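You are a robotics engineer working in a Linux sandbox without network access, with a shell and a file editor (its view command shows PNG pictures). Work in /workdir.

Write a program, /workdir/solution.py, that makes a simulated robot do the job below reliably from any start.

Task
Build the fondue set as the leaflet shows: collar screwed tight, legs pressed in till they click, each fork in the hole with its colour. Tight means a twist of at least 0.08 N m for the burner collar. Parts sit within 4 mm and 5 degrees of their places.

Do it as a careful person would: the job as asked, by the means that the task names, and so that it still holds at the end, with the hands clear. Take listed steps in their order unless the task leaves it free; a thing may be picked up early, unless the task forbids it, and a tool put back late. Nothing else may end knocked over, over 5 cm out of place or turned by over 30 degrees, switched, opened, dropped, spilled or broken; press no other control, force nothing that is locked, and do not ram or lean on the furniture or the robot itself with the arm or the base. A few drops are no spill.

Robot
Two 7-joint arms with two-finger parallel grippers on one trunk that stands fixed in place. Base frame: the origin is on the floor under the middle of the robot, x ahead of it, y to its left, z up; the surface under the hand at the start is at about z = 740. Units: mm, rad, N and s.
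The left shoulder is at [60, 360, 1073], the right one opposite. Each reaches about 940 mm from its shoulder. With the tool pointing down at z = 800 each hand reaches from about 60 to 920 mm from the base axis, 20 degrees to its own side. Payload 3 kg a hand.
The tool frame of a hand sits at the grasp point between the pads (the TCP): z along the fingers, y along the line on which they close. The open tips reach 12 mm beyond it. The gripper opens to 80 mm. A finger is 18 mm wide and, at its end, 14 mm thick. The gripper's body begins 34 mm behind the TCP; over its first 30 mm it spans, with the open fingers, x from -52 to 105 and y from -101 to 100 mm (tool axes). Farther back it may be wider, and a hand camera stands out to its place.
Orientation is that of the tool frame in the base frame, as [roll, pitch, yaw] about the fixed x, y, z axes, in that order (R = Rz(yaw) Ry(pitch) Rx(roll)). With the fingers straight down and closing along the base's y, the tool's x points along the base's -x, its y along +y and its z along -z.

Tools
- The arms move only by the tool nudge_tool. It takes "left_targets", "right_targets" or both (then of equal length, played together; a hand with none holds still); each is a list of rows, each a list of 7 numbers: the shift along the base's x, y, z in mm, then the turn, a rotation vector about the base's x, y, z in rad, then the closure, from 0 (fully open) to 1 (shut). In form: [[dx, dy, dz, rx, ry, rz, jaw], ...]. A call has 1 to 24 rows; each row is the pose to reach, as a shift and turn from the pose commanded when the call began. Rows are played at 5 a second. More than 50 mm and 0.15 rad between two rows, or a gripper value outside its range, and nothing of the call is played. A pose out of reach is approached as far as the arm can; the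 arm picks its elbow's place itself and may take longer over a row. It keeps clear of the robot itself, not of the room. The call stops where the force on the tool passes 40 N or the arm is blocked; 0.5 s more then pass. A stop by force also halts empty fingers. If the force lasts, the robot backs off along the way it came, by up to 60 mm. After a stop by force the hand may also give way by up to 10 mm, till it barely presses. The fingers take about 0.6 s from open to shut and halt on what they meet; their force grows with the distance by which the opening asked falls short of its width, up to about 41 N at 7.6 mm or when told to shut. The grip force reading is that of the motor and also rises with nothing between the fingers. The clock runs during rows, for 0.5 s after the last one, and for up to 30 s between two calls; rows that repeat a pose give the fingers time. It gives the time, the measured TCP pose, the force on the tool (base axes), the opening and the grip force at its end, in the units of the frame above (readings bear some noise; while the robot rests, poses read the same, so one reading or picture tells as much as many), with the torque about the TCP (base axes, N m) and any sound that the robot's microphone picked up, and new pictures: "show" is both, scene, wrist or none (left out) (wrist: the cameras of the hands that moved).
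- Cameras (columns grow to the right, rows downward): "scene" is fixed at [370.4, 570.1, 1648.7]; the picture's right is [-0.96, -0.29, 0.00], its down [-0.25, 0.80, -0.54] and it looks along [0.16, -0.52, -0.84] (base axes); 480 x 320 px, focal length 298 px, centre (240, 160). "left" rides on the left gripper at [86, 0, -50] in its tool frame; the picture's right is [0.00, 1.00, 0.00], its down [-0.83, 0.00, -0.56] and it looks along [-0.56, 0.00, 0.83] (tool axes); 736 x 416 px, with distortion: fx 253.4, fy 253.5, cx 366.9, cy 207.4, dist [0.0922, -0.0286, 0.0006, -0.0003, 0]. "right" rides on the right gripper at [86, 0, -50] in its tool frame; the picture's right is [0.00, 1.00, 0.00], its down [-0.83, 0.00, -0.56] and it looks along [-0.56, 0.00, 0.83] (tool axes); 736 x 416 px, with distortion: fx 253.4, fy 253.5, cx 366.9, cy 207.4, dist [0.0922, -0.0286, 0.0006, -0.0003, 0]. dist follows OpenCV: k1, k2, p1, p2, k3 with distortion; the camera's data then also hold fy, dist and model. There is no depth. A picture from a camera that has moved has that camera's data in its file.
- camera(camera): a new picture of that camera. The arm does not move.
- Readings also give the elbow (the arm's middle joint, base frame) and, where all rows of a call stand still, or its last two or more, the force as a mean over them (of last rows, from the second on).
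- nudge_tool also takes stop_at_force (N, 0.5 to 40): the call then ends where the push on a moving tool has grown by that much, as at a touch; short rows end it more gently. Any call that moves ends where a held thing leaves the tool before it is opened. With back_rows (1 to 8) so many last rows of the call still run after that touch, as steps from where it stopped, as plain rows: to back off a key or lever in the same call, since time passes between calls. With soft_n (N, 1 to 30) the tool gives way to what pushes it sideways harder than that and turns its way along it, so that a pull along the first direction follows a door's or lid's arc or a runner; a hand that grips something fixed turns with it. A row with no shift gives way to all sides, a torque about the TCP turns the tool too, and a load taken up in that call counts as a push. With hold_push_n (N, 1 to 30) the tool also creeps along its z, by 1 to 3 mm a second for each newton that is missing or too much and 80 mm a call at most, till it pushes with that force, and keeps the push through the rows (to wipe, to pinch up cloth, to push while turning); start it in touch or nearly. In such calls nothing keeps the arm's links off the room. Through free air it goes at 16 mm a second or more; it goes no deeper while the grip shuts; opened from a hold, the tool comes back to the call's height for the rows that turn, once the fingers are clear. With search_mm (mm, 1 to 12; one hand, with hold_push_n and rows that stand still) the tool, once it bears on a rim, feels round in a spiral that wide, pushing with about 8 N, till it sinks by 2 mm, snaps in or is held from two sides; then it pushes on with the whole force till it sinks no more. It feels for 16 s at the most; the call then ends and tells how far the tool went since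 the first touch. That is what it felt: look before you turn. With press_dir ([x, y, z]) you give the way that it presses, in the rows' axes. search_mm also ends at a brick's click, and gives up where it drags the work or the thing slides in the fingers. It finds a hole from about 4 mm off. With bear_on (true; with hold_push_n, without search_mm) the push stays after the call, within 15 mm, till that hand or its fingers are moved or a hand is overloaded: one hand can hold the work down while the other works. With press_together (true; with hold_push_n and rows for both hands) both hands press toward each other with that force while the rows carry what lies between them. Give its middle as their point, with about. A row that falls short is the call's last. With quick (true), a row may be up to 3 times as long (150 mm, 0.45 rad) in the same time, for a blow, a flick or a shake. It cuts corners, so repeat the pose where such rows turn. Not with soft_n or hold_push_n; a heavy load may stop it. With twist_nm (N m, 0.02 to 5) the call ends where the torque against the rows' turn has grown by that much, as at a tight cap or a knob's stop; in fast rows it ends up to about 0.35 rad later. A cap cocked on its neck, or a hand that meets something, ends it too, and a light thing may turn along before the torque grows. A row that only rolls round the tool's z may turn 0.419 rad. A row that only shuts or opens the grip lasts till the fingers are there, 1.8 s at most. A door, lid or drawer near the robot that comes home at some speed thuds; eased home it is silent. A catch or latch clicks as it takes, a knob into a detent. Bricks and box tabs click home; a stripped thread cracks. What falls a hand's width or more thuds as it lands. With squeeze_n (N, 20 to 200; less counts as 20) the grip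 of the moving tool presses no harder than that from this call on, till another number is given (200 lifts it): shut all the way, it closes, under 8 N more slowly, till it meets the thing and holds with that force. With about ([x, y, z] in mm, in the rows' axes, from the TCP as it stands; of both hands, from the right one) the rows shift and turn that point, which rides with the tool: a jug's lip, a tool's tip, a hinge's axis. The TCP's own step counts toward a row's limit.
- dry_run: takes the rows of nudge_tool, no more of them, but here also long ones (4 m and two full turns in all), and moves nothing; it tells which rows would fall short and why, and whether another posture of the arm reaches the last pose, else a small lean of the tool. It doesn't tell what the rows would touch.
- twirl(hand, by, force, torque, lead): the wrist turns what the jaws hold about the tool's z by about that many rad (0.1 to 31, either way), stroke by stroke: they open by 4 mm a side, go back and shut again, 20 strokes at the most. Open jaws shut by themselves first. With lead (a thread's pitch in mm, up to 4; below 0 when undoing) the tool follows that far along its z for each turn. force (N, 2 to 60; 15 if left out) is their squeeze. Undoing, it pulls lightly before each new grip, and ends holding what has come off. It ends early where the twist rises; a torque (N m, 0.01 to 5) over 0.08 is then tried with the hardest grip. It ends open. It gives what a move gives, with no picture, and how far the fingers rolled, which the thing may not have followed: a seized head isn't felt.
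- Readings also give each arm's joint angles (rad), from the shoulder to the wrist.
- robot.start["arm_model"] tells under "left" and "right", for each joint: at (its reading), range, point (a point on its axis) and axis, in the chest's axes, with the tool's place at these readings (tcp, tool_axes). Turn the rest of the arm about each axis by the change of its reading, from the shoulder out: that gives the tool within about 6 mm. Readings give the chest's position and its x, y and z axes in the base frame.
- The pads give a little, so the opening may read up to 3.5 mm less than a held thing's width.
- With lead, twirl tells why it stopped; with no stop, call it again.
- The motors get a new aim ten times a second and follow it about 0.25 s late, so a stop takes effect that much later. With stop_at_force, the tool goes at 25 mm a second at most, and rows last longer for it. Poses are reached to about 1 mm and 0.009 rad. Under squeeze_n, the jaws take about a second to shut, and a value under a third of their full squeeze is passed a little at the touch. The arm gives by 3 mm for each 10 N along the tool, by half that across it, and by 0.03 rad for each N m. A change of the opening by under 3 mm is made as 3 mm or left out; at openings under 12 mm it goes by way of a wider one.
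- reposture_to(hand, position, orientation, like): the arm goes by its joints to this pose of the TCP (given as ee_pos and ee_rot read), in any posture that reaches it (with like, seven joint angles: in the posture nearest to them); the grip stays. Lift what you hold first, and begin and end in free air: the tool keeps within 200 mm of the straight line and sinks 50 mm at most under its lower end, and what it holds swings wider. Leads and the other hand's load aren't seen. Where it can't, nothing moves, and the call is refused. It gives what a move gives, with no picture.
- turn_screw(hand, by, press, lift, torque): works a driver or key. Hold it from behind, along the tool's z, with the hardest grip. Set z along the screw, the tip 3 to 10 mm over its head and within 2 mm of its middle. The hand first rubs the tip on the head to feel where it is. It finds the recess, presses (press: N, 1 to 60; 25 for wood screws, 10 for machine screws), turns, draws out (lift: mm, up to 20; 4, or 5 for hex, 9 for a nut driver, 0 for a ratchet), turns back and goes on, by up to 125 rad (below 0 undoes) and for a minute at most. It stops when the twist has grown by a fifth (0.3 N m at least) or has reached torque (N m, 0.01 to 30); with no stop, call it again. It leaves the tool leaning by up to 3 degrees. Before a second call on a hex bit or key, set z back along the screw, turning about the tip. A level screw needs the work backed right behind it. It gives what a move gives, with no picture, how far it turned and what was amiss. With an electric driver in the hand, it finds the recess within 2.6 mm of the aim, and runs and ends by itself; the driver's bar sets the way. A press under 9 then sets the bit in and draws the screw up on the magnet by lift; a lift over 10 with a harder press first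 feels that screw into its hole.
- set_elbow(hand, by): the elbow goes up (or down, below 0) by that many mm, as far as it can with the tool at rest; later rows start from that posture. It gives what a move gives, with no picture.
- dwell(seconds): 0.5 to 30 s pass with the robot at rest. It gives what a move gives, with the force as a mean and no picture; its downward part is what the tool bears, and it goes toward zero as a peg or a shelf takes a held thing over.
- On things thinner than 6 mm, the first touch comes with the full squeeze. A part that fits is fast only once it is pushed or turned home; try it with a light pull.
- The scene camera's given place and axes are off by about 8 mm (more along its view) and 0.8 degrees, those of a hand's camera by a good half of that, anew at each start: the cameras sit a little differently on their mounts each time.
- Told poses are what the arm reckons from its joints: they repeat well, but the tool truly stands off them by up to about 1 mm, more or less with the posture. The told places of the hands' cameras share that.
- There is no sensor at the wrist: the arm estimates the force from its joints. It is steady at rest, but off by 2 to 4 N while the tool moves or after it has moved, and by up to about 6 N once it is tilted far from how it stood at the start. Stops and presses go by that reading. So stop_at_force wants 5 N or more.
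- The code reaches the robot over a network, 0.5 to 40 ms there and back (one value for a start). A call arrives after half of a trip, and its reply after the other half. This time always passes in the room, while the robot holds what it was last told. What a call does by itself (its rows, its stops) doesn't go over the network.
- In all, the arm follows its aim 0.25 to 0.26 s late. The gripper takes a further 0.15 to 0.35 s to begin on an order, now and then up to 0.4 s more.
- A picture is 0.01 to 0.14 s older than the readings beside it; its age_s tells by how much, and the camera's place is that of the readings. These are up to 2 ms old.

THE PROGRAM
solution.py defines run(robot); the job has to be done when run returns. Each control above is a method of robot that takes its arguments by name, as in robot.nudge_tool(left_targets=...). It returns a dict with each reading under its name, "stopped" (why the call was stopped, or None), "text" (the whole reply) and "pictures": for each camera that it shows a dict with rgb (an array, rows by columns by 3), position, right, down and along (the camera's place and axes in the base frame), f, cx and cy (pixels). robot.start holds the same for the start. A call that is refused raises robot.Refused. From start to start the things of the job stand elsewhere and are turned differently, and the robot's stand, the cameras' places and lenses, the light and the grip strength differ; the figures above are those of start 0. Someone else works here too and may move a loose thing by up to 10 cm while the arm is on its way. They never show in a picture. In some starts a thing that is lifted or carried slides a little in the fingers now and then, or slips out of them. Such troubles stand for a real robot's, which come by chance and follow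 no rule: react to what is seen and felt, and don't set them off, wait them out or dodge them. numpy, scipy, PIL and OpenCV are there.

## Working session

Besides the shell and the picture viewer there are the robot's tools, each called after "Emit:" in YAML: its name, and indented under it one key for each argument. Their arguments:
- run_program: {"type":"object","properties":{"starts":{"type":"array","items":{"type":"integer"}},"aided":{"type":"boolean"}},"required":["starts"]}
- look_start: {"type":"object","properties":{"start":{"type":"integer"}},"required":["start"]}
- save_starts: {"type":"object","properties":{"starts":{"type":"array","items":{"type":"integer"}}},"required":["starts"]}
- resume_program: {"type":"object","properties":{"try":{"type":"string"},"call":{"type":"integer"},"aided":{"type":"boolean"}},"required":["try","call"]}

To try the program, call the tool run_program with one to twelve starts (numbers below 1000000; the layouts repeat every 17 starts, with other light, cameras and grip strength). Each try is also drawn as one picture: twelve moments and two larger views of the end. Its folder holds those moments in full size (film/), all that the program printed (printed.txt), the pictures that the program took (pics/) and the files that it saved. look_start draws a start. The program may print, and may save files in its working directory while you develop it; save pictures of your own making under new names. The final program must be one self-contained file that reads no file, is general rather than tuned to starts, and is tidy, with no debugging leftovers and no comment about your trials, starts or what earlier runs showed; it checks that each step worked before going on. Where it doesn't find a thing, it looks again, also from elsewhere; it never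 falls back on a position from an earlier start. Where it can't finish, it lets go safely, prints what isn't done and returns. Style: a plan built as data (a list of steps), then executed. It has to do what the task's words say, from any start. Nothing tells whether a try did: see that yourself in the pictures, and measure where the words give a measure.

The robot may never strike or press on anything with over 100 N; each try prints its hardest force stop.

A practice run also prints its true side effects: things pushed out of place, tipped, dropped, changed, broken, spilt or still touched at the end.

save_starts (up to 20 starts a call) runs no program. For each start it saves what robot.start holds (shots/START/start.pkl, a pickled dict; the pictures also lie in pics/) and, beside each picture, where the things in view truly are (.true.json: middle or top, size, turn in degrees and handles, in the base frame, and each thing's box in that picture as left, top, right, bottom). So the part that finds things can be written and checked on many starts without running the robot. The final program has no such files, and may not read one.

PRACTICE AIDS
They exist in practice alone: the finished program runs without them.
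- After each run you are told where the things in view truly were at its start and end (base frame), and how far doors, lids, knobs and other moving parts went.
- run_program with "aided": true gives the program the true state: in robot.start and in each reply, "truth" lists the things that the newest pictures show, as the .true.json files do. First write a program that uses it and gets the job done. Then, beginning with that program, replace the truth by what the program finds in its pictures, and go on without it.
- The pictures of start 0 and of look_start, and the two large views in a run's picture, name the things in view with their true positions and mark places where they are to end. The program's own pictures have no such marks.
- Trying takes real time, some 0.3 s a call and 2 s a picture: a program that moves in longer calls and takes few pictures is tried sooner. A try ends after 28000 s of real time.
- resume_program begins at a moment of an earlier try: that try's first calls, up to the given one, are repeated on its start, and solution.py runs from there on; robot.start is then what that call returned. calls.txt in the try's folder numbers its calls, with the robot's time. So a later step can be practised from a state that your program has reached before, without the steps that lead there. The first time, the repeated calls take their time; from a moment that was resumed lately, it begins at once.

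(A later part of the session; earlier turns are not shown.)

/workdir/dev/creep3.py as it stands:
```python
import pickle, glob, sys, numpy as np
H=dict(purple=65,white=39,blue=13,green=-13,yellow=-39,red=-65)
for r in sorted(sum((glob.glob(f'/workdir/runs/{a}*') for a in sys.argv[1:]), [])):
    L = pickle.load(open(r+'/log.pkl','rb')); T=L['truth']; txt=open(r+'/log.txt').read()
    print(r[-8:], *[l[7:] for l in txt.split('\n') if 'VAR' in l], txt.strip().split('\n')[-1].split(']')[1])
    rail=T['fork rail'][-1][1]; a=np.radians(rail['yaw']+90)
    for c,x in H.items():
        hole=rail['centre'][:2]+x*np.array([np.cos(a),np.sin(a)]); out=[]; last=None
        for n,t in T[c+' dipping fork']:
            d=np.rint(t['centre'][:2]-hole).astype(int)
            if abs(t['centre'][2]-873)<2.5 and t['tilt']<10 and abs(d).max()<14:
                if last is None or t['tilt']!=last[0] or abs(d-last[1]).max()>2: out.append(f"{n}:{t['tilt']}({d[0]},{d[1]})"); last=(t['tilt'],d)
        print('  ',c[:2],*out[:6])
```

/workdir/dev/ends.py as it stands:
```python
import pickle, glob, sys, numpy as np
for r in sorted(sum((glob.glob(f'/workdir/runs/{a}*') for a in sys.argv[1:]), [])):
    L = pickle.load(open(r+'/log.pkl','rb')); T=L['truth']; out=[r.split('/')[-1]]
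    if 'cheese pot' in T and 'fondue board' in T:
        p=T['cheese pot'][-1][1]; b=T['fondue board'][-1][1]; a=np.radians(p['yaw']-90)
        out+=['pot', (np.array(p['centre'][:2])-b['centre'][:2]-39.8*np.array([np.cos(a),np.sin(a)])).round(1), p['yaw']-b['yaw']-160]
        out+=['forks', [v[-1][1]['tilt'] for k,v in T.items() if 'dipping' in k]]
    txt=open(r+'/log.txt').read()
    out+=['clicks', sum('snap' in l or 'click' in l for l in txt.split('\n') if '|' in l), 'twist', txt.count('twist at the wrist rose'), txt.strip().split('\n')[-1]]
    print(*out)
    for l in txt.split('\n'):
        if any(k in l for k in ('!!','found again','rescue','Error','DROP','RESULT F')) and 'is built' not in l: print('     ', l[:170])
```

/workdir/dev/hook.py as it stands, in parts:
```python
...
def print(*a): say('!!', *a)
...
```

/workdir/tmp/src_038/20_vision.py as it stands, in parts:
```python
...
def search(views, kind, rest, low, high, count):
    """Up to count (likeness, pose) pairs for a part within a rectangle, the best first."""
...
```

```bash
cd /workdir; python3 dev/creep3.py 040 2>&1 | tail -60; python3 dev/ends.py 040 | grep -v VAR | grep '\[' | grep -v ' pot ' | cut -c1-150; cat tmp/fake_c1.txt | sed 's/{[^}]*}//g; s/  */ /g' | cut -c1-420; grep -v '    fit' runs/040_start102/log.txt | awk -F'[][]' '$2>=75' | cut -c1-200 | head -30
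```

```text
start102 VAR ((2.8, 1.2), (0.013, 0.015), 0.08)  END rss=328 t=770 real=2410
   pu
   wh
   bl
   gr
   ye
   re
start104 VAR ((-2.8, 1.2), (-0.013, 0.015), 0.08)  END rss=325 t=1037 real=2099
   pu 189:2(-1,0) 190:5(-5,6) 192:6(-5,6) 252:7(-6,7)
   wh 253:1(-2,2) 254:2(-2,2) 344:4(-5,4)
   bl 299:1(-2,2) 343:2(-3,2) 344:3(-5,3)
   gr 344:1(-3,2) 345:3(-3,5)
   ye 388:1(-3,2) 389:3(-3,4)
   re 433:2(-3,2) 434:3(-3,5)
start105 VAR ((2.8, 1.2), (0.013, 0.015), 0)  END rss=397 t=1151 real=2074
   pu 155:2(2,2) 156:5(7,3) 233:6(7,6)
   wh 233:1(2,2) 234:2(4,3) 390:3(4,4)
   bl 312:2(2,3) 313:5(7,3)
   gr 390:2(2,3) 391:6(7,7) 437:7(7,8)
   ye 438:2(3,3) 439:5(7,2) 491:5(7,5) 492:6(7,5)
   re 491:2(3,3) 492:3(4,4)
start109 VAR ((2.8, 1.2), (0.013, 0.015), 0.08)  END rss=352 t=1258 real=2507
   pu 208:2(3,2) 209:4(6,0)
   wh 270:3(3,2) 271:5(8,3)
   bl 319:2(3,2) 320:5(7,-2) 497:6(7,-7)
   gr 382:2(4,3) 383:3(5,3)
   ye 427:2(4,2) 428:3(6,0)
   re 497:2(4,1) 498:3(6,0)
start110 VAR ((-2.8, 1.2), (-0.013, 0.015), 0)  END rss=314 t=1258 real=2190
   pu 164:1(-1,2) 165:3(-3,5) 246:4(-3,5) 357:5(-5,6) 412:7(-7,8)
   wh 246:1(-1,2) 247:2(-2,5) 357:4(-4,6) 412:5(-6,6)
   bl 358:1(-2,2) 359:3(-3,5) 412:4(-5,5)
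   gr 413:1(-3,3) 414:3(-5,2) 470:4(-5,5)
   ye 475:2(-3,2) 476:3(-3,6)
   re 530:2(-3,3) 531:3(-3,5)
start111 VAR ((2.8, 1.2), (0.013, 0.015), 0)  END rss=331 t=1029 real=1988
   pu 149:1(3,2) 150:2(3,3) 367:3(3,4)
   wh 215:2(3,2) 216:4(6,4) 366:5(6,5) 419:6(7,6)
   bl 278:2(2,2) 279:5(7,3)
   gr 322:2(3,3) 323:3(5,3) 418:4(5,4)
   ye 367:2(4,3) 368:4(5,5) 418:5(5,6)
   re 419:2(4,3) 420:4(6,3)
start112 VAR ((-2.8, 1.2), (-0.013, 0.015), 0)  END rss=324 t=917 real=1778
   pu 136:1(-1,3) 137:3(-2,5) 309:4(-4,6) 354:5(-6,6)
   wh 199:1(-2,3) 200:2(-2,3) 354:4(-5,5)
   bl 265:2(-2,2) 266:4(-2,6) 354:6(-6,8)
   gr 309:1(-2,1) 310:2(-3,0) 354:4(-6,4) 404:5(-6,5)
   ye 355:2(-2,1) 356:4(-5,4) 404:5(-5,5)
   re 405:2(-3,2)
start113 VAR ((-2.8, 1.2), (-0.013, 0.015), 0.08)  END rss=338 t=976 real=1893
   pu 154:2(-3,3) 155:4(-4,6) 422:5(-6,6)
   wh 217:2(-3,2) 218:3(-3,5) 381:4(-4,6)
   bl 279:2(-2,3) 280:5(-7,3) 382:6(-7,5)
   gr 341:2(-2,3) 342:5(-7,3) 381:6(-7,6)
   ye 382:2(-3,2) 383:4(-3,6)
   re 423:2(-3,2) 424:4(-4,6)
      [84] !! Mishap with the fork rail: it slipped out of the fingers.
      [199] !! Mishap with the fork rail: the fork rail cannot be found.
      [79] !! Mishap with the fork rail: it is not where it was.
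      [96]   found again fork rail [982.9 316.7 763.2] lean 0 board [321. 309.  -3.] (2.0, [983.0, 315.0, 762.0], 0)
      [96] !! Mishap with the fork rail: it slipped out of the fingers.
      [110]   found again fork rail [818.2 350.2 763.1] lean 0 board [141. 347.  -3.] (1.1, [818.0, 350.0, 762.0], 0)
      [119] !! Mishap with the fork rail: it is not where it was.
      [130]   found again fork rail [789.9 306.5 763.1] lean 0 board [114. 303.  -3.] (1.2, [790.0, 307.0, 762.0], 0)
      [452] !! Mishap with the red fork: it slipped out of the fingers.
      [464]   found again red fork [642.3 384.7 759.6] lean 90 board [-35. 377.  -7.] (0.6, [642.0, 385.0, 760.0], 90)
      [309] !! Mishap with the blue fork: it slipped out of the fingers.
      [331]   found again blue fork [777.3 211.1 746.7] lean 89 board [114. 361. -20.] (1.3, [777.0, 210.0, 746.0], 90)
      [289]   rescue green fork
      [306] !! Mishap with the green fork: the left arm finds no way.
4: snuR0.4 bowR1.0 > raiL4.2 > R0.5 R0.5 R0.4 R0.5 rinR0.3 potR0.8 bowR0.8 bowR1.2 bowL1.8 raiL4.0 purL3.1(74,150) > purL1.8(74,200) whiL4.2(74,150) > whiL1.8(74,200) bluL3.1(74,150) > bluL1.7(74,200) greL1.3(74,204) yelL0.7(74,138) redL0.5(74,153) | 986s sim 658s
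10: snuL0.3 L0.3 R0.5 R0.6 R0.7 rinR0.6 potR0.5 bowR0.8 bowR1.0 bowL0.7 raiL4.2 purL2.9(74,150) > purL2.0(74,200) whiL3.7(74,150) > whiL2.0(74,200) bluL2.6(74,150) > bluL1.4(74,200) greL2.7(74,204) yelL0.4(74,153) redL0.7(74,138) | 968s sim 530s
8: snuR0.4 bowR1.0 > bowR1.5 > R0.5 R0.4 R0.4 R0.4 rinR0.3 potR0.8 bowR0.9 bowR1.2 bowR0.3 raiL4.4 purL4.1(74,150) > purL1.8(74,200) whiL3.0(74,200) bluL3.0(74,150) > bluL1.7(74,200) greL1.1(74,204) yelL0.7(74,138) redL0.4(74,153) | 997s sim 435s
11: snuR0.4 bowR1.0 > raiL0.9 > R0.5 R0.5 L0.4 R0.4 rinR0.4 potR0.6 bowR1.6 bowR0.9 bowL1.9 raiL4.4 purL2.9(74,200) whiL3.8(74,200) > whiL1.8(74,200) bluL2.8(74,150) > bluL1.7(74,200) greL1.2(74,204) yelL0.4(74,153) redL0.4(74,153) | 990s sim 316s
12: snuR0.5 bowR1.2 > L0.4 R0.4 L0.3 L0.3 rinR0.4 potR0.8 bowR1.0 bowR1.1 bowL0.9 raiL4.3 purL3.6(74,150) > purL1.8(74,200) whiL4.1(74,150) > whiL1.8(74,200) bluL3.4(74,150) > bluL1.6(74,200) greR2.1(74,204) yelL0.3(74,153) redL0.4(74,138) | 1005s sim 271s
13: snuR0.4 bowR1.6 > bowL2.3 > raiL1.5 > R0.5 R0.4 R0.4 R0.4 rinR0.5 potR1.0 bowR0.9 bowR2.0 > bowR1.0 bowR0.3 raiL4.3 purL3.5(74,200) > purL1.7(74,200) whiL3.7(74,200) > whiL1.7(74,200) bluL3.9(74,200) > bluL1.7(74,200) greL1.5(74,204) yelL0.8(74,138) redL0.4(74,138) | 1042s sim 245s
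14: snuR0.4 bowR0.9 > bowR1.8 > L0.5 R0.5 L0.3 L0.4 rinR0.4 potR0.7 bowR0.8 bowR1.0 bowL1.2 raiL4.1 purL3.8(74,150) > purL1.9(74,200) whiL2.8(74,150) > whiL1.8(74,200) bluL2.6(74,150) > bluL1.7(74,200) greR2.1(74,204) yelL0.3(74,153) redL0.3(74,138) | 1037s sim 218s
[80]   picked: op 44.0 F [-0.6 -0.9  1.5] M [-0.09  0.02 -0.31]
[82]   insert
[83]    l {} [744.3 340.1 862.5] F [-0.8 -2.  -0.7] op 34.0 | stopped in row 4 (left hand): the held thing left the tool; the commanded pose is now the measured one
[84] !! Mishap with the fork rail: it slipped out of the fingers.
[95]     fallen fork rail 2 160 0.00
[103]     fallen fork rail 4 160 0.00
[111]     fallen fork rail 2 160 0.00
[119]     fallen fork rail 2 160 0.00
[127]     fallen fork rail 2 160 0.00
[136]     fallen fork rail 2 160 0.00
[150]     fallen fork rail 2 160 0.00
[158]     fallen fork rail 2 160 0.00
[169]     fallen fork rail 2 160 0.00
[179]     fallen fork rail 2 160 0.00 [666. 114. 788.] 0 (264.4, [794.0, 344.0, 762.0], 90)
[188]     fallen fork rail 2 160 0.00
[199]     fallen fork rail 2 160 0.00
[199] !! Mishap with the fork rail: the fork rail cannot be found.
[199]     build_in(sc, FORK_RAIL)
[199] END rss=328 t=770 real=2410
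```

```bash
cd /workdir; cat src/55_fallen.py; cat dev/drops.py | head -30
```

```text
# ------------------------------------------------------------------------------------- fallen things

def height_map(scene, thing, corner, shape, gap):
    """How high the things reach on which this one may land, on a grid; it may get under the ring, unless it is the pot."""
    points = np.concatenate([other.cloud for other in scene.others(thing, *scene.built(RING, POT) * (thing.kind is not POT))])
    cells = np.rint((points[:, :2] - corner) / gap).astype(int)
    inside = ((cells >= 0) & (cells < shape)).all(1)
    heights = np.full(shape, scene.level, np.float32)
    np.maximum.at(heights, tuple(cells[inside].T), points[inside, 2])
    return cv2.morphologyEx(heights, cv2.MORPH_CLOSE, np.ones((3, 3), np.uint8))


def let_sink(scene, thing):
    """Takes a fallen thing to lie on what was right under it, till it is found."""
    cloud, gap = thing.cloud, 3.0
    corner = cloud[:, :2].min(0)
    cells = np.rint((cloud[:, :2] - corner) / gap).astype(int)
    beneath = height_map(scene, thing, corner, cells.max(0) + 1, gap)[tuple(cells.T)]
    thing.pose = raised(thing.pose, min((beneath - cloud[:, 2]).max(), 0))


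def attitudes(kind, step, steepest):
    """Poses of a part with its centre at the origin, about a step apart, that do not stand that centre too high."""
    quarter = int(np.pi / 2 / step) + 1
    pitches = np.arange(-2 * quarter * kind.folds, 2 * quarter + 1) * np.pi / 2 / quarter
    pitched = turn(Y, pitches[np.abs(pitches) < steepest]) @ shift(*-kind.skin.mean(0))
    heights = -apply(pitched, kind.skin)[..., 2].min(-1)
    for pose in pitched[heights < heights.min() + 35]:
        count = int(4 * quarter * (kind.folds or np.sin(lean(pose)))) + 1
        yield from turn(Z, np.arange(count) * 2 * np.pi / count) @ pose


def landings(scene, thing, kind, low, high, gap):
    """Stacks of poses in which a thing could have come to rest within a rectangle: borne on all sides of its centre."""
    border, size = int(1.5 * kind.radius / gap) + 2, ((high - low) / gap).astype(int) + 1
    heights = height_map(scene, thing, low - border * gap, size + 2 * border, gap)
    for attitude in attitudes(kind, gap / kind.radius, 4 if thing.kind in (*TUMBLED, *RODS) else 0.6):
        skin = apply(attitude, kind.skin).astype(np.float32)
        skin = skin[np.argsort(skin[:, 2])]
        under = skin[np.unique(np.floor(skin[:, :2] / max(gap, kind.radius / 8)) @ (1, 1000), return_index=True)[1]]
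        sectors = np.where(length(under[:, :2]) < 0.15 * kind.radius, 8, np.arctan2(under[:, 1], under[:, 0]) // (np.pi / 4) % 8).astype(int)
        bearing = np.zeros((9, *size), np.float32)
        for (i, j), z, sector in zip(np.rint(under[:, :2] / gap).astype(int) + border, under[:, 2], sectors):
            np.maximum(bearing[sector], heights[i:i + size[0], j:j + size[1]] - z, out=bearing[sector])
        top = bearing.max(0)
        borne = bearing > top - 0.55 * gap
        steady = borne[8] | np.all([borne[np.arange(k, k + 4) % 8].any(0) for k in range(8)], 0)
        yield (shift(*(low + gap * np.argwhere(steady)).T, top[steady]) @ attitude).astype(np.float32)


def evidence(views, edges, poses):
    """How much speaks for each pose: edges that are borne out count for it, the others against."""
    return sum((support - 0.25) * share for support, share in (view.edge_support(edges, poses) for view in views)) / len(views)


def sift(views, kind, poses, count):
    """The likeliest of many poses, judged by ever more of the edges."""
    for (colour, points), view in product(kind.swatches if kind is not RAIL else (), views):
        poses = poses[view.colour_at(colour, apply(poses, points[:2])).mean(-1) > 0.45]
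    merits, order = np.zeros(len(poses)), np.random.default_rng(0).permutation(len(kind.edges))
    for view, rows in zip(views * 3, np.split(order, np.cumsum([6, 6, 12, 24, 48]))):
        if len(poses) > count and len(rows):
            merits = merits + len(rows) * evidence([view], kind.edges[rows], poses)
            best = np.argsort(-merits)[:max(count, len(poses) // 3)]
            poses, merits = poses[best], merits[best]
    return poses[:count]


def search_fallen(scene, thing, views, point, reach):
    """The evidence for the best pose of a thing that may lie in any way near a point, or in one of its places, and that pose."""
    kind = core = FALLEN.get(thing.kind, thing.kind)
    low, high = np.maximum(point[:2] - reach, scene.low), np.minimum(point[:2] + reach, scene.high)
    if thing.kind not in (RAIL, *RODS):
        width = kind.skin[:, 1].max() + 1
        core = Kind(kind.name, kind.skin[length(kind.skin[:, :2]) < width], [kind.edges[length(kind.edges[:, :2]) < width]], folds=0)
    gap = 3 + core.radius / 100
    scene.expose(views, thing)
    for view in views:
        if thing.kind is LEG:
            view.silhouette("soot")
        for other in scene.others(thing):
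            if other.kind.outlines and (thing.kind is not LEG or "black" in dict(other.kind.swatches)):
                view.blank_out(other.kind.edges, other.pose)
    poses = thing.places + [pose for _, pose in search(views, thing.kind, raised(kind.rest, scene.level), low, high, 2) if thing.kind not in RODS]
    if thing is not scene.board:
        landed = np.concatenate([sift(views, core, stack, 10) for stack in landings(scene, thing, core, low, high, gap)])
        spins = turn(Z, np.arange(0, 2 * np.pi, gap / kind.radius) if kind.folds else [0])
        if thing.kind in TUMBLED:
            spins = np.r_[spins, shift(z=2 * core.middle[2]) @ turn(X, np.pi) @ spins]
        for pose in landed[best_apart(core, landed, evidence(views, core.edges, landed), 14)]:
            poses.append(pose @ spins[np.argmax(evidence(views, kind.edges, pose @ spins))])
    known, found = cKDTree(np.concatenate([other.cloud for other in scene.others(thing, scene.board)])), [(0, None)]
    for pose in poses:
        guess = Guess(kind, pose, np.repeat((gap, gap / kind.radius), 3) * 0.7)
        home_in(views, guess, 3, 250)
        adjust(views, [guess], (2, 1.2))
        if np.mean(known.query(apply(guess.best, kind.skin))[0] < 3) < 0.3:
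            tint = np.mean([[view.colour_at(colour, apply(guess.best, points)).mean() for colour, points in kind.swatches] for view in views])
            found.append((evidence(views, kind.edges, guess.best) * tint * (1.3 if lean(guess.best) < 0.1 else 1), guess.best))
    return max(found, key=lambda each: each[0])


def settled(scene, kind, pose):
    """A measured pose, made exact where it is nearly that of a part that stands or lies on the table."""
    clearance = apply(pose, kind.skin)[:, 2].min() - scene.level
    if abs(clearance) < 5 and lean(pose) < 0.06:
        return shift(*spot(pose)[:2], scene.level) @ turn(Z, heading(pose)) @ kind.rest
    return raised(pose, -clearance) if clearance < 3 else pose


def find_again(scene, thing):
    """Searches around the place where a thing was, then all over the table; what turns up gets a second look."""
    def view_of(point, distances):
        with suppress(Refusal):
            views.append(look_at(scene, nearest_arm(scene, point), point, views[-1:], distances, 1.2))

    last = np.r_[thing.centre[:2], thing.cloud[:, 2].min() + 20]
    grid = [np.r_[x, y, scene.level + 20] for x in scene.low[0] + np.array([130, 390]) for y in np.arange(scene.low[1] + 130, scene.high[1], 260)]
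    views = []
    for point in [last, last, *sorted(grid, key=lambda each: length(each - last))]:
        del views[0 if point is not last else 2:]
        for _ in range(2):
            view_of(point, (290, 340, 400))
        weight, pose = search_fallen(scene, thing, views, point, 160) if len(views) > 1 else (0, None)
        if weight > 0.06:
            middle = apply(pose, [thing.kind.middle])[0]
            view_of(middle, (200, 260, 330))
            weight, pose = search_fallen(scene, thing, views, middle, 30)
        if weight > 0.1:
            thing.pose, thing.lost = settled(scene, thing.kind, pose), False
            return scene.place_board(scene.board.pose)
    raise Missing(f"the {thing.kind.name} cannot be found")
import random
_rng = random.Random(); DROP = dict(rows=None, arm=None)
CHANCE = {'stand leg': 1, 'pot ring': 1, 'cheese pot': .7}; LIFT = .5; LAST = 'cheese pot'
_done = set()
def _arm_drop(r, sc, th, h):
    DROP.update(rows=None)
    if th not in _done and DROP.get('on'):
        _done.add(th)
        if _rng.random() < CHANCE.get(th.kind.name, 0): DROP.update(rows=2 if _rng.random() < LIFT else _rng.randint(7, 20), arm=h.arm)
_wrap('take_hold', None, _arm_drop)
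_wrap('line_up', lambda *a: DROP.update(rows=None))
_call = Arm.call
def _c(arm, control, **k):
    key = arm.name + '_targets'
    if DROP['rows'] is not None and arm is DROP['arm'] and arm.held and key in k and len(k) == 1:
        rows = k[key]
        if DROP['rows'] < len(rows):
            n, DROP['rows'] = DROP['rows'], None; jaw = max(0, 1 - (arm.opening + 6) / 80)
            rows = (rows + [rows[-1]] * 3)[:min(n + 3, 24)]; rows = rows[:n] + [r[:6] + [jaw] for r in rows[n:]]
            th = arm.held; arm.readings.update(arm.robot.nudge_tool(**{key: rows})); arm.readings.update(arm.robot.nudge_tool(**{key: [[0] * 6 + [jaw]] * 3}))
            say('DROP', th.kind.name, 'at', spot(arm.pose).round())
            r = arm.stay(5); return dict(r, stopped='injected')
        DROP['rows'] -= len(rows)
    return _call(arm, control, **k)
Arm.call = _c
def dev_run(robot):
    sc = Scene(robot); survey(sc); failed = set()
    NEED = {CUP: BURNER, COLLAR: CUP, SNUFFER: COLLAR, RING: LEG, POT: RING, **dict.fromkeys(FORKS.values(), RAIL)}
    for step in PLAN[1:-1]:
        DROP['on'] = step.action is build_in
```

```bash
cd /workdir; for r in runs/02[3-9]_* runs/03*_* runs/04*_*; do [ -f $r/log.txt ] && grep -h 'slipped out' $r/log.txt | sed 's/.*with the //; s/: it.*//; s/^[a-z]* fork$/fork/' ; done | sort | uniq -c; ls -d runs/02[3-9]_* runs/03[0-5]_* | wc -l; grep -A12 -h 'fork rail: it slipped' runs/*/log.txt | grep -E 'found again fork rail|left the tool' | cut -c1-140;  grep -B8 'fork rail: it slipped' runs/*/log.txt | grep -E 'left the tool' | cut -c1-120
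```

```text
      1 [1016] !! mishap
      1 [1036] !! mishap
      1 [1043] !! mishap
      1 [105] !! mishap
      1 [1077] !! mishap
      1 [1088] !! mishap
      1 [1119] !! mishap
      1 [1157] !! mishap
      1 [1158] !! mishap
      1 [1178] !! mishap
      1 [1201] !! mishap
      1 [1235] !! mishap
      1 [1248] !! mishap
      1 [1304] !! mishap
      1 [1314] !! mishap
      1 [1318] !! mishap
      1 [1356] !! mishap
      1 [1399] !! mishap
      1 [1427] !! mishap
      1 [1450] !! mishap
      1 [151] !! mishap
      1 [159] !! mishap
      1 [182] !! mishap
      1 [188] !! mishap
      1 [195] !! mishap
      1 [202] !! mishap
      2 [214] !! mishap
      1 [234] !! mishap
      1 [268] !! mishap
      1 [275] !! mishap
      1 [278] !! mishap
      1 [280] !! mishap
      1 [292] !! mishap
      1 [307] !! mishap
      1 [316] !! mishap
      1 [331] !! mishap
      1 [335] !! mishap
      1 [339] !! mishap
      1 [341] !! mishap
      1 [361] !! mishap
      1 [378] !! mishap
      1 [382] !! mishap
      1 [393] !! mishap
      1 [394] !! mishap
      2 [412] !! mishap
      1 [413] !! mishap
      1 [483] !! mishap
      1 [484] !! mishap
      1 [507] !! mishap
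      1 [512] !! mishap
      1 [514] !! mishap
      1 [561] !! mishap
      1 [583] !! mishap
      1 [586] !! mishap
      1 [598] !! mishap
      1 [630] !! mishap
      2 [638] !! mishap
      1 [668] !! mishap
      1 [690] !! mishap
      1 [70] !! mishap
      1 [713] !! mishap
      1 [728] !! mishap
      1 [756] !! mishap
      1 [776] !! mishap
      1 [780] !! mishap
      1 [818] !! mishap
      1 [82] !! mishap
      1 [840] !! mishap
      1 [854] !! mishap
      1 [85] !! mishap
      1 [897] !! mishap
      1 [921] !! mishap
      1 [945] !! mishap
      1 [959] !! mishap
      1 [965] !! mishap
      2 cheese pot
     16 fork
      5 fork rail
      1 pickle bowl
      2 pot ring
70
[85]   found again fork rail [817.4 224.9 762.3] lean 0 board [257. 216.  -3.] (0.5, [817.0, 225.0, 762.0], 0)
[102]   found again fork rail [855.7 256.2 762.7] lean 0 board [211. 308.  -3.] (0.8, [856.0, 256.0, 762.0], 0)
[110]   found again fork rail [818.2 350.2 763.1] lean 0 board [141. 347.  -3.] (1.1, [818.0, 350.0, 762.0], 0)
runs/037_start103/log.txt-[71]    l {} [820.7 232.6 810.4] F [-0.2 -0.8  0.6] op 34.1 | stopped in row 6 (left hand): th
runs/037_start108/log.txt-[82]    l {} [854.5 254.6 813.1] F [1.3 1.3 0.1] op 15.1 | stopped in row 6 (left hand): the h
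runs/038_start108/log.txt-[89]    l {} [854.5 254.2 862.8] F [ 0.4  0.4 -1.8] op 33.8 | stopped in row 4 (left hand): th
runs/040_start102/log.txt-[83]    l {} [744.3 340.1 862.5] F [-0.8 -2.  -0.7] op 34.0 | stopped in row 4 (left hand): th
runs/040_start109/log.txt-[95]    l {} [818.4 352.5 811.1] F [-0.7  1.3 -0.2] op 33.9 | stopped in row 5 (left hand): th
```

```bash
cd /workdir; python3 - <<'EOF'
import glob, re, collections
C = collections.Counter(); runs = collections.Counter()
for r in sorted(glob.glob('runs/02[3-9]_*') + glob.glob('runs/03[0-5]_*')):
    try: L = open(r + '/log.txt').read().split('\n')
    except: continue
    if any('DROP' in l or 'VAR' in l for l in L): continue
    cur = None; ev = []; z = None
    for l in L:
        m = re.search(r'=== \d+ (.*) t=', l)
        if m: cur = m[1].split()[-1]
        if 'left the tool' in l: z = re.search(r'\} \[ *(\S+) +(\S+) +([\d.]+)', l)
        if 'slipped out' in l: ev.append(f"{cur}@{float(z[3]) if z else 0:.0f}"); C[cur] += 1
    runs[len(ev)] += 1
    if ev: print(r[5:], *ev)
print(C, runs)
EOF
```

```text
023_start11 snuffer@815 bowl@816
023_start2 fork@805
023_start3 bowl@838
023_start6 ring@789 bowl@814
024_start14 bowl@804 leg@804
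024_start15 snuffer@815 bowl@849
024_start27 fork@997
031_start44 leg@0
031_start45 pot@921
032_start45 ring@789
033_start50 cup@861
033_start52 ring@853
033_start62 leg@0 leg@0 fork@800
035_start100 fork@791
035_start89 ring@849 pot@839
035_start91 fork@881
035_start92 pot@841
035_start93 bowl@847
035_start95 ring@887 fork@817
Counter({'bowl': 6, 'fork': 6, 'ring': 5, 'leg': 4, 'pot': 3, 'snuffer': 2, 'cup': 1}) Counter({0: 43, 1: 12, 2: 6, 3: 1})
```

```bash
cd /workdir; cat src/20_vision.py; cat dev/resume.sh dev/from.py
```

```text
# -------------------------------------------------------------------------------------------- vision

# Each colour is a box in (brightness, redness, yellowness), all relative to the table's white.
COLOURS = {
    "black": ((0.0, -0.12, -0.15), (0.42, 0.16, 0.22)),
    "soot": ((0.0, -0.12, -0.15), (0.36, 0.07, 0.1)),
    "dim": ((0.0, -0.12, -0.15), (0.6, 0.16, 0.22)),
    "any": ((0, -1, -1), (9, 1, 1)),
    "light": ((0.4, -1, -1), (9, 1, 1)),
    "table": ((0.55, -0.04, -0.04), (9, 0.04, 0.05)),
    "white": ((0.7, -0.04, -0.04), (9, 0.05, 0.08)),
    "beige": ((0.25, -0.03, 0.025), (1.1, 0.06, 0.16)),
    "wood": ((0.35, 0.06, 0.1), (1.3, 0.2, 0.28)),
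    "red": ((0.15, 0.27, 0.0), (1.2, 1, 0.36)),
    "yellow": ((0.4, -0.02, 0.22), (1.3, 0.15, 0.6)),
    "green": ((0.15, -1, 0.0), (1.2, -0.06, 0.4)),
    "blue": ((0.15, -1, -1), (1.2, 0.0, -0.1)),
    "purple": ((0.15, 0.07, -1), (1.2, 0.3, -0.04)),
}
COLOUR_BLUR = np.array([0.12, 0.025, 0.025], np.float32)
NEAREST = 35.0      # what is closer to a camera does not show properly


def resemblance(shades, colour):
    low, high = np.array(COLOURS[colour], np.float32)
    outside = np.maximum(np.maximum(low - shades, shades - high), 0) / COLOUR_BLUR
    return np.exp(-(outside ** 2).sum(-1))


class View:
    """A picture of a hand camera, with the pose of that hand."""

    def __init__(self, picture, tool, mount, hand, robot_skin):
        self.tool, self.mount, self.hand, self.robot_skin = tool, mount, hand, robot_skin
        self.focal = np.array([picture["f"], picture.get("fy", picture["f"])], np.float32)
        self.centre = np.array([picture["cx"], picture["cy"]], np.float32)
        self.lens = [float(k) for k in picture.get("dist", np.zeros(5))]
        self.image = cv2.GaussianBlur(np.asarray(picture["rgb"], np.float32), (0, 0), 0.7)
        self.size = np.array(self.image.shape[1::-1])
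        self.veil = None
        self.slack = np.array((0.4, 0.4, 0.4, 0.001, 0.001, 0.001))       # how far the camera may be off

    @property
    def camera(self):
        return self.tool @ self.mount

    @cached_property
    def shades(self):
        bright = self.image.mean(-1)
        tint = np.ptp(self.image, axis=-1) / (bright + 1)
        pale = (bright >= np.percentile(bright, 40)) & (bright > 50)
        pale &= tint <= np.percentile(tint[pale], 25)
        red, green, blue = np.moveaxis(self.image / np.median(self.image[pale], 0), -1, 0)
        total = red + green + blue
        return np.stack([total / 3, (red - green) / (total + 0.1), ((red + green) / 2 - blue) / (total + 0.1)], -1)

    @cached_property
    def slopes(self):
        """Per pixel: the edge's direction as a doubled angle, scaled by how clear it is, and the slope of brightness."""
        dx, dy = (cv2.Sobel(self.image, cv2.CV_32F, *order) for order in ((1, 0), (0, 1)))
        xx, yy, xy = (cv2.GaussianBlur((a * b).sum(-1), (0, 0), 0.9) for a, b in ((dx, dx), (dy, dy), (dx, dy)))
        power = xx + yy + max(8 * np.median(xx + yy), 1500)
        return np.stack([(xx - yy) / power, 2 * xy / power, dx.sum(-1), dy.sum(-1)], -1)

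    def project(self, points):
        """Pixels and depths of points, and which of them lie in the picture."""
        camera = self.camera.astype(points.dtype)
        x, y, depth = np.moveaxis((points - spot(camera)) @ camera[:3, :3], -1, 0)
        x, y = np.clip(np.stack([x, y]) / np.maximum(depth, 1), -2, 2)
        k1, k2, p1, p2, k3 = self.lens
        r2 = x * x + y * y
        gain = 1 + r2 * (k1 + r2 * (k2 + r2 * k3))
        u = (x * gain + 2 * p1 * x * y + p2 * (r2 + 2 * x * x)) * self.focal[0] + self.centre[0]
        v = (y * gain + 2 * p2 * x * y + p1 * (r2 + 2 * y * y)) * self.focal[1] + self.centre[1]
        inside = (depth > 12) & (r2 < 3) & (u > 1) & (v > 1) & (u < self.size[0] - 2) & (v < self.size[1] - 2)
        return np.stack([u, v], -1), depth, inside

    def sample(self, layer, pixels):
        u, v = (np.clip(pixels[..., k] + 0.5, 0, self.size[k] - 1).astype(np.int32) for k in (0, 1))
        return layer[v, u]

    def hide_behind(self, clutter, allowance):
        """From now on, ignore what lies more than the allowance behind the robot or these surface points."""
        pixels, depth, inside = self.project(np.r_[self.robot_skin, clutter].astype(np.float32))
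        self.veil = np.full(self.image.shape[:2], 1e4, np.float32)
        bands = (12, 45, 70, 110, 180, 300, 2000)
        for near, far in zip(bands, bands[1:]):
            chosen = inside & (depth >= near) & (depth < far)
            layer = np.full_like(self.veil, 1e4)
            np.minimum.at(layer, tuple(np.rint(pixels[chosen, ::-1]).astype(int).T), depth[chosen] + allowance)
            width = int(2.5 * self.focal[0] / max(near, 30)) * 2 + 1
            self.veil = np.minimum(self.veil, cv2.erode(layer, np.ones((width, width), np.uint8)))

    def sight(self, points):
        pixels, depth, inside = self.project(points)
        return pixels, inside & (depth > NEAREST) & (depth < self.sample(self.veil, pixels))

    def trace(self, edges, poses):
        """Where edge points lie at these poses: in space, in the picture, their normals there, and if they show."""
        points, tangents = apply(poses, edges[:, :3]), rotate(poses, edges[:, 3:6])
        to_eye = spot(self.camera).astype(points.dtype) - points
        across, limb = np.cross(tangents, to_eye), edges[:, 9:10]
        ratio = np.minimum(limb / (length(across)[..., None] + 1e-3), 1)
        across = unit(across)
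        points = points + limb * (across * np.sqrt(1 - ratio ** 2) + np.cross(across, tangents) * ratio)
        pixels, seen = self.sight(points)
        along = unit(self.project(points + tangents)[0] - pixels)
        seen &= ((rotate(poses, edges[:, 6:9]) * unit(to_eye)).sum(-1) >= 0.2 * length(edges[:, 6:9])) & (ratio[..., 0] < 0.8)
        return points, pixels, np.stack([-along[..., 1], along[..., 0]], -1), seen

    def blank_out(self, edges, pose):
        """Takes the edges of a known thing out of the picture, so that nothing else is credited with them."""
        points, pixels, normals, seen = self.trace(edges, pose)
        along = normals[:, ::-1] * (4, -4) * self.focal / length(points - spot(self.camera))[:, None]
        cv2.polylines(self.slopes, np.rint(np.stack([pixels - along, pixels + along], 1)[seen]).astype(np.int32), False, 0, 3)

    def silhouette(self, colour):
        """Leaves nothing of the picture but the shapes that have this colour."""
        self.image = cv2.cvtColor(200 - 100 * resemblance(self.shades, colour), cv2.COLOR_GRAY2RGB)

    def edge_support(self, edges, poses):
        """For each pose: how clearly the picture bears the visible edges out (0 to 1), and the share that is visible."""
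        if poses.ndim == 3 and len(poses) * len(edges) > 100_000:       # in halves, to spare memory
            return np.hstack([self.edge_support(edges, half) for half in np.array_split(poses, 2)])
        _, pixels, normals, seen = self.trace(edges, poses.astype(np.float32))
        cos2, sin2, dx, dy = np.moveaxis(self.sample(self.slopes, pixels), -1, 0)
        nx, ny = np.moveaxis(normals, -1, 0)
        tones = edges[:, 10] * (edges[:, 10] != WIRE)
        support = np.maximum(cos2 * (nx * nx - ny * ny) + 2 * sin2 * nx * ny, 0) * (tones * (nx * dx + ny * dy) >= 0)
        return (support * seen).sum(-1) / (seen.sum(-1) + min(5, 0.05 * len(edges))), seen.mean(-1)

    def colour_at(self, colour, points):
        """How well the colour at points agrees (0 to 1); what cannot be seen counts as fair."""
        pixels, seen = self.sight(points)
        return np.where(seen, resemblance(self.sample(self.shades, pixels), colour), 0.6)

    def find_edges(self, pixels, normals, tones, window):
        """Offsets along the normals to the edges that are really there, and how far each can be trusted."""
        steps = np.arange(-np.ceil(window) - 3.5, np.ceil(window) + 3.6, 0.5)
        probe = pixels[:, None] + steps[:, None] * normals[:, None]
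        along = normals[:, None, ::-1] * (1, -1)
        profile = sum(cv2.remap(self.image, (probe + k * along).astype(np.float32), None, cv2.INTER_CUBIC) for k in (-1, 0, 1)) / 3
        rise, middle = profile[:, 6:-4] - profile[:, 4:-6], profile[:, 5:-5]
        ridge = np.sqrt(np.maximum(((middle - profile[:, :-10]) * (middle - profile[:, 10:])).sum(-1), 0))
        strength = np.where(tones[:, None] == WIRE, ridge, length(rise) * (tones[:, None] * rise.sum(-1) >= 0))
        before, here, after, steps = strength[:, :-2], strength[:, 1:-1], strength[:, 2:], steps[6:-6]
        peaks = np.where((here >= before) & (here > after), here, 0)
        best = np.arange(len(pixels)), np.argmax(np.sqrt(peaks) * np.exp(-0.5 * (steps / window) ** 2), 1)
        fine = 0.25 * (before - after)[best] / np.minimum((before - 2 * here + after)[best], -1e-6)
        return steps[best[1]] + np.clip(fine, -0.5, 0.5), np.clip((peaks[best] - 2) / 10, 0, 1)


def twist(amounts):
    return shift(*np.moveaxis(amounts[..., :3], -1, 0)) @ turn(amounts[..., 3:])


@dataclass
class Guess:
    """A part's supposed pose, and how far it may be off along and about the axes of a frame."""
    kind: Kind
    pose: np.ndarray
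    slack: tuple
    frame: np.ndarray = None
    change: np.ndarray = field(default_factory=lambda: np.zeros(6))
    veils: dict = field(default_factory=dict)       # the views that count for it, if not all, and what hides it in each
    merit: float = None                             # its likeness once it is fitted, unless it is out of sight

    def __post_init__(self):
        self.slack = np.array(self.slack, float)
        if self.frame is None:
            self.frame = shift(*apply(self.pose, [self.kind.middle])[0])

    def changed_by(self, change):
        return self.frame @ twist(change) @ inverse(self.frame) @ self.pose

    @property
    def best(self):
        return self.changed_by(self.change)

    def refuted(self, least):
        return self.merit is not None and self.merit < least


def resting(mm, rad):
    return mm, mm, 0.3, 0.003, 0.003, rad


def home_in(views, guess, rounds=4, count=400):
    """Tries poses all over the guess's slack, then ever closer around the best one."""
    noise = np.random.default_rng(0).standard_normal((rounds, count, 6))
    noise[:, 0] = 0
    edges = guess.kind.edges[::1 + len(guess.kind.edges) // 160]
    for k in range(rounds):
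        changes = guess.change + noise[k] * guess.slack * 0.45 ** k
        poses = guess.changed_by(changes)
        supports, shares = np.stack([view.edge_support(edges, poses) for view in views], 1)
        merit = (supports * shares).sum(0) / (shares.sum(0) + 0.05) - 0.004 * ((changes / guess.slack) ** 2).sum(1)
        guess.change = changes[np.argmax(merit)]


def adjust(views, guesses, windows=(2.5, 1.8, 1.3, 1.0), mount_slack=None):
    """Least squares on the edges, for the guesses and the cameras together.

    Each view may be a little off by itself; with mount_slack the views of a hand share one error. Returns the fitted mounts.
    """
    cameras = [view.hand if mount_slack else view for view in views]
    slots = [len(guesses) + cameras.index(camera) for camera in cameras]
    mounts = [view.mount for view in views]
    state = np.array([guess.change for guess in guesses] + [np.zeros(6)] * len(views))
    stiffness = np.concatenate([guess.slack for guess in guesses] + [mount_slack or view.slack for view in views]) ** -2.0

    def effect(slopes, points, frame_):
        return np.c_[slopes @ frame_[:3, :3], np.cross(points - spot(frame_), slopes) @ frame_[:3, :3]]

    for window in np.repeat(windows, 2):
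        normal, pull = np.diag(stiffness), -stiffness * state.ravel()
        for (view, slot), (index, guess) in product(zip(views, slots), enumerate(guesses)):
            if guess.veils and view not in guess.veils:
                continue
            view.veil = guess.veils.get(view, view.veil)
            *traced, seen = view.trace(guess.kind.edges, guess.best)
            points, pixels, normals = (column[seen] for column in traced)
            if not seen.any():
                continue
            zoom = np.clip(100 / length(points - spot(view.camera)), 1, 4)[:, None]
            offsets, trust = view.find_edges(pixels, normals * zoom, guess.kind.edges[seen, 10], window)
            weights = trust / (1 + (offsets / (0.35 * window)) ** 2)
            slopes = ((view.project(points[:, None] + 0.1 * np.eye(3))[0] - pixels[:, None]) * normals[:, None]).sum(-1) / 0.1 / zoom
            rows = np.zeros((len(points),) + state.shape)
            rows[:, index] = effect(slopes, points, guess.frame @ shift(*guess.change[:3]))
            rows[:, slot] = -effect(slopes, points, view.camera)
            rows = rows.reshape(len(points), -1)
            normal += (rows.T * weights) @ rows
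            pull += rows.T @ (weights * offsets)
        state = state + np.linalg.solve(normal, pull).reshape(state.shape)
        for guess, change in zip(guesses, state):
            guess.change = change
        for view, mount, slot in zip(views, mounts, slots):
            view.mount = mount @ twist(state[slot])
    fitted = [view.mount for view in views]
    for view, mount in zip(views, mounts):
        view.mount = mount
    return fitted


@contextmanager
def remounted(views, mounts):
    """Lets the views have other mounts for a while."""
    former = [view.mount for view in views]
    for view, mount in zip(views, mounts):
        view.mount = mount
    yield
    for view, mount in zip(views, former):
        view.mount = mount


def likeness(views, kind, poses, close=False):
    """How well the views agree with the part at each pose (0 to 1); near and full views count most.

    In close views, with the hand's shadow on it, colour counts for less and a glimpse of the part will do.
    """
    total = weight = seen = 0
    for view in views:
        support, share = view.edge_support(kind.edges, poses)
        colours = [view.colour_at(colour, apply(poses, points)).mean(-1) for colour, points in kind.swatches]
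        tint = 0.7 + 0.3 * np.mean(colours, 0) if close else 0.2 + 0.4 * np.mean(colours, 0) + 0.4 * np.min(colours, 0)
        worth = (share * 300 / length(spot(view.camera) - apply(poses, [kind.middle])[..., 0, :])) ** 2
        total, weight, seen = total + worth * support * tint, weight + worth, np.maximum(seen, share)
    return total / (weight + 1e-9) * np.minimum(1, seen / (0.05 if close else 0.55))


def best_apart(kind, poses, merits, count):
    """Indices of the best poses, leaving out those that lie where a better one does."""
    corners = apply(poses, kind.middle + np.outer((-0.5, 0.5), Z if kind.folds == 0 else X) * kind.radius * (kind.folds < 2))
    left, chosen = np.argsort(-merits), []
    while len(left) and len(chosen) < count:
        chosen.append(left[0])
        left = left[length(corners[left] - corners[left[0]]).max(-1) > 15]
    return chosen


def sweep(view, kind, rest, low, high, count):
    """The likeliest poses of a part that lies like rest within a rectangle, judged from one view."""
    marks = [(colour, point) for colour, points in kind.swatches for point in apply(rest, points)]
    anchor = spot(rest) if kind.hub else marks[0][1]
    gap = 2.5 if kind.hub else max(2.5, kind.radius / 60)
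    grid = np.stack(np.meshgrid(*(np.arange(a, b, gap) for a, b in zip(low, high)), anchor[2]), -1).reshape(-1, 3)
    grid = grid[length(grid - spot(view.camera)) < 520].astype(np.float32)
    if kind.hub:
        hub, grid = np.concatenate(kind.outlines[:kind.hub], dtype=np.float32), grid[view.project(grid)[2]]
        for samples, keep in ((10, 3000), (100, 100)):
            support, share = view.edge_support(hub[::1 + len(hub) // samples], shift(*(grid - anchor).T) @ rest)
            grid = grid[np.argsort(-support * np.minimum(share, 0.6))[:keep]]
    else:
        grid = grid[view.colour_at(marks[0][0], grid) > 0.65]
    swing = kind.swing / kind.folds if kind.folds else np.pi * (lean(rest) > 0.1)
    arm = length(apply(rest, kind.edges[:, :3])[:, :2] - anchor[:2]).max()
    turns = turn(Z, np.linspace(-swing, swing, int(swing * arm / gap) + 1, endpoint=False))
    places, yaws = np.divmod(np.arange(len(grid) * len(turns)), len(turns))
    flaws = np.zeros(len(places))
    for colour, point in marks:
        flaws += 1 - view.colour_at(colour, grid[places] + np.float32(rotate(turns, [point - anchor])[:, 0])[yaws])
        keep = flaws <= max(0.8, np.median(flaws)) if len(flaws) > 15000 else slice(None)
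        places, yaws, flaws = places[keep], yaws[keep], flaws[keep]
    poses = shift(*grid[places].T) @ (turns @ shift(*-anchor) @ rest)[yaws]
    on_table = ((spot(poses)[:, :2] > low) & (spot(poses)[:, :2] < high)).all(1)
    poses, colours = poses[on_table], np.maximum(1 - 1.5 * flaws[on_table] / len(marks), 0)
    if not len(poses):
        return []
    for samples, keep in ((20, 600), (160, 200)):
        support, share = view.edge_support(kind.edges[::1 + len(kind.edges) // samples], poses)
        merits = support * np.minimum(share / 0.4, 1) * colours
        order = np.argsort(-merits)[:keep]
        poses, colours, merits = poses[order], colours[order], merits[order]
    return [poses[k] for k in best_apart(kind, poses, merits, count)]


def search(views, kind, rest, low, high, count):
    """Up to count (likeness, pose) pairs for a part within a rectangle, the best first."""
    poses = np.array([pose for view in views for pose in sweep(view, kind, rest, low, high, count + 1)])
    found = []
    for k in best_apart(kind, poses, likeness(views, kind, poses), count + 3) if len(poses) else ():
        guess = Guess(kind, poses[k], resting(3, 3 / kind.radius))
        near = [view for view in views if view.edge_support(kind.edges, poses[k])[1] > 0.15]
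        if near:
            home_in(near, guess, 2, 150)
            adjust(near, [guess], windows=(2, 1.2))
            found.append(guess.best)
    if not found:
        return []
    merits = likeness(views, kind, np.array(found))
    return [(merits[k], found[k]) for k in best_apart(kind, np.array(found), merits, count)]


def table_outline(views, height):
    """The low and high corner of the table's top, from where its colour shows."""
    xs, ys = np.arange(100.0, 1300, 5), np.arange(-1100.0, 1100, 5)
    grid = np.stack(np.meshgrid(xs, ys, height, indexing="ij"), -1)[:, :, 0]
    votes = np.zeros(grid.shape[:2])
    for view in views:
        pixels, seen = view.sight(grid)
        pale = resemblance(view.sample(view.shades, pixels), "table")
        votes += seen * (pale - 0.4) / length(grid - spot(view.camera)) ** 3
    top = cv2.morphologyEx((votes > 0).astype(np.uint8), cv2.MORPH_OPEN, np.ones((7, 7), np.uint8))
    _, labels, stats, _ = cv2.connectedComponentsWithStats(top)
    top = labels == 1 + np.argmax(stats[1:, cv2.CC_STAT_AREA])
    columns = top[:, top.any(0)]
    front, back = np.percentile(columns.argmax(0), 25), np.percentile(len(xs) - 1 - columns[::-1].argmax(0), 40)
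    return np.array([xs[int(front)], ys[top.any(0)][0]]), np.array([xs[int(back)], ys[top.any(0)][-1]])


def calibrate(close, far, board_poses):
    """Fits the board and the cameras' mounts to the close views, from each first guess, and then to the far views too.

    Returns (likeness, board, mounts).
    """
    def fitted(views, pose, windows):
        guess = Guess(BOARD, pose, (20, 20, 10, 0.001, 0.001, 0.1))
        mounts = adjust(views, [guess], windows, (8, 8, 15, 0.02, 0.02, 0.02))
        with remounted(views, mounts):
            return likeness(views, BOARD, guess.best), guess.best, {view.hand: view.mount for view in views}

    _, pose, mounts = max((fitted(close, pose, (14, 12, 10, 8, 6, 4, 3, 2)) for pose in board_poses), key=lambda result: result[0])
    with remounted(close + far, [mounts[view.hand] for view in close + far]):
        return fitted(close + far, pose, (8, 6, 5, 4, 3, 2, 1.5, 1))
#!/bin/bash
# resume.sh RUN FIRST LAST [extra]
cd /workdir; echo "RUN, FIRST, LAST = '$1', $2, $3" > tmp/args.py; dev/build.sh dev/hook.py tmp/args.py dev/from.py $4
python3 -c "
import pickle,glob
print('resume at', pickle.load(open(sorted(glob.glob('runs/$1*'))[0]+'/log.pkl','rb'))['states'][$2][0])"
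def dev_run(robot):
    sc = _load(robot, RUN, FIRST); k = 0
    for step in PLAN[1:]:
        if step.action is build_in:
            some = [f for i, f in enumerate(step.fittings, k) if FIRST <= i < LAST]; k += len(step.fittings)
            if some: build_in(sc, some)
        elif FIRST < 4 < LAST or (step is PLAN[-1] and LAST >= 20): step.action(sc, step.fittings)
    if LAST < 20: _step(sc, FITTINGS[LAST])
    else: withdraw(sc)
```

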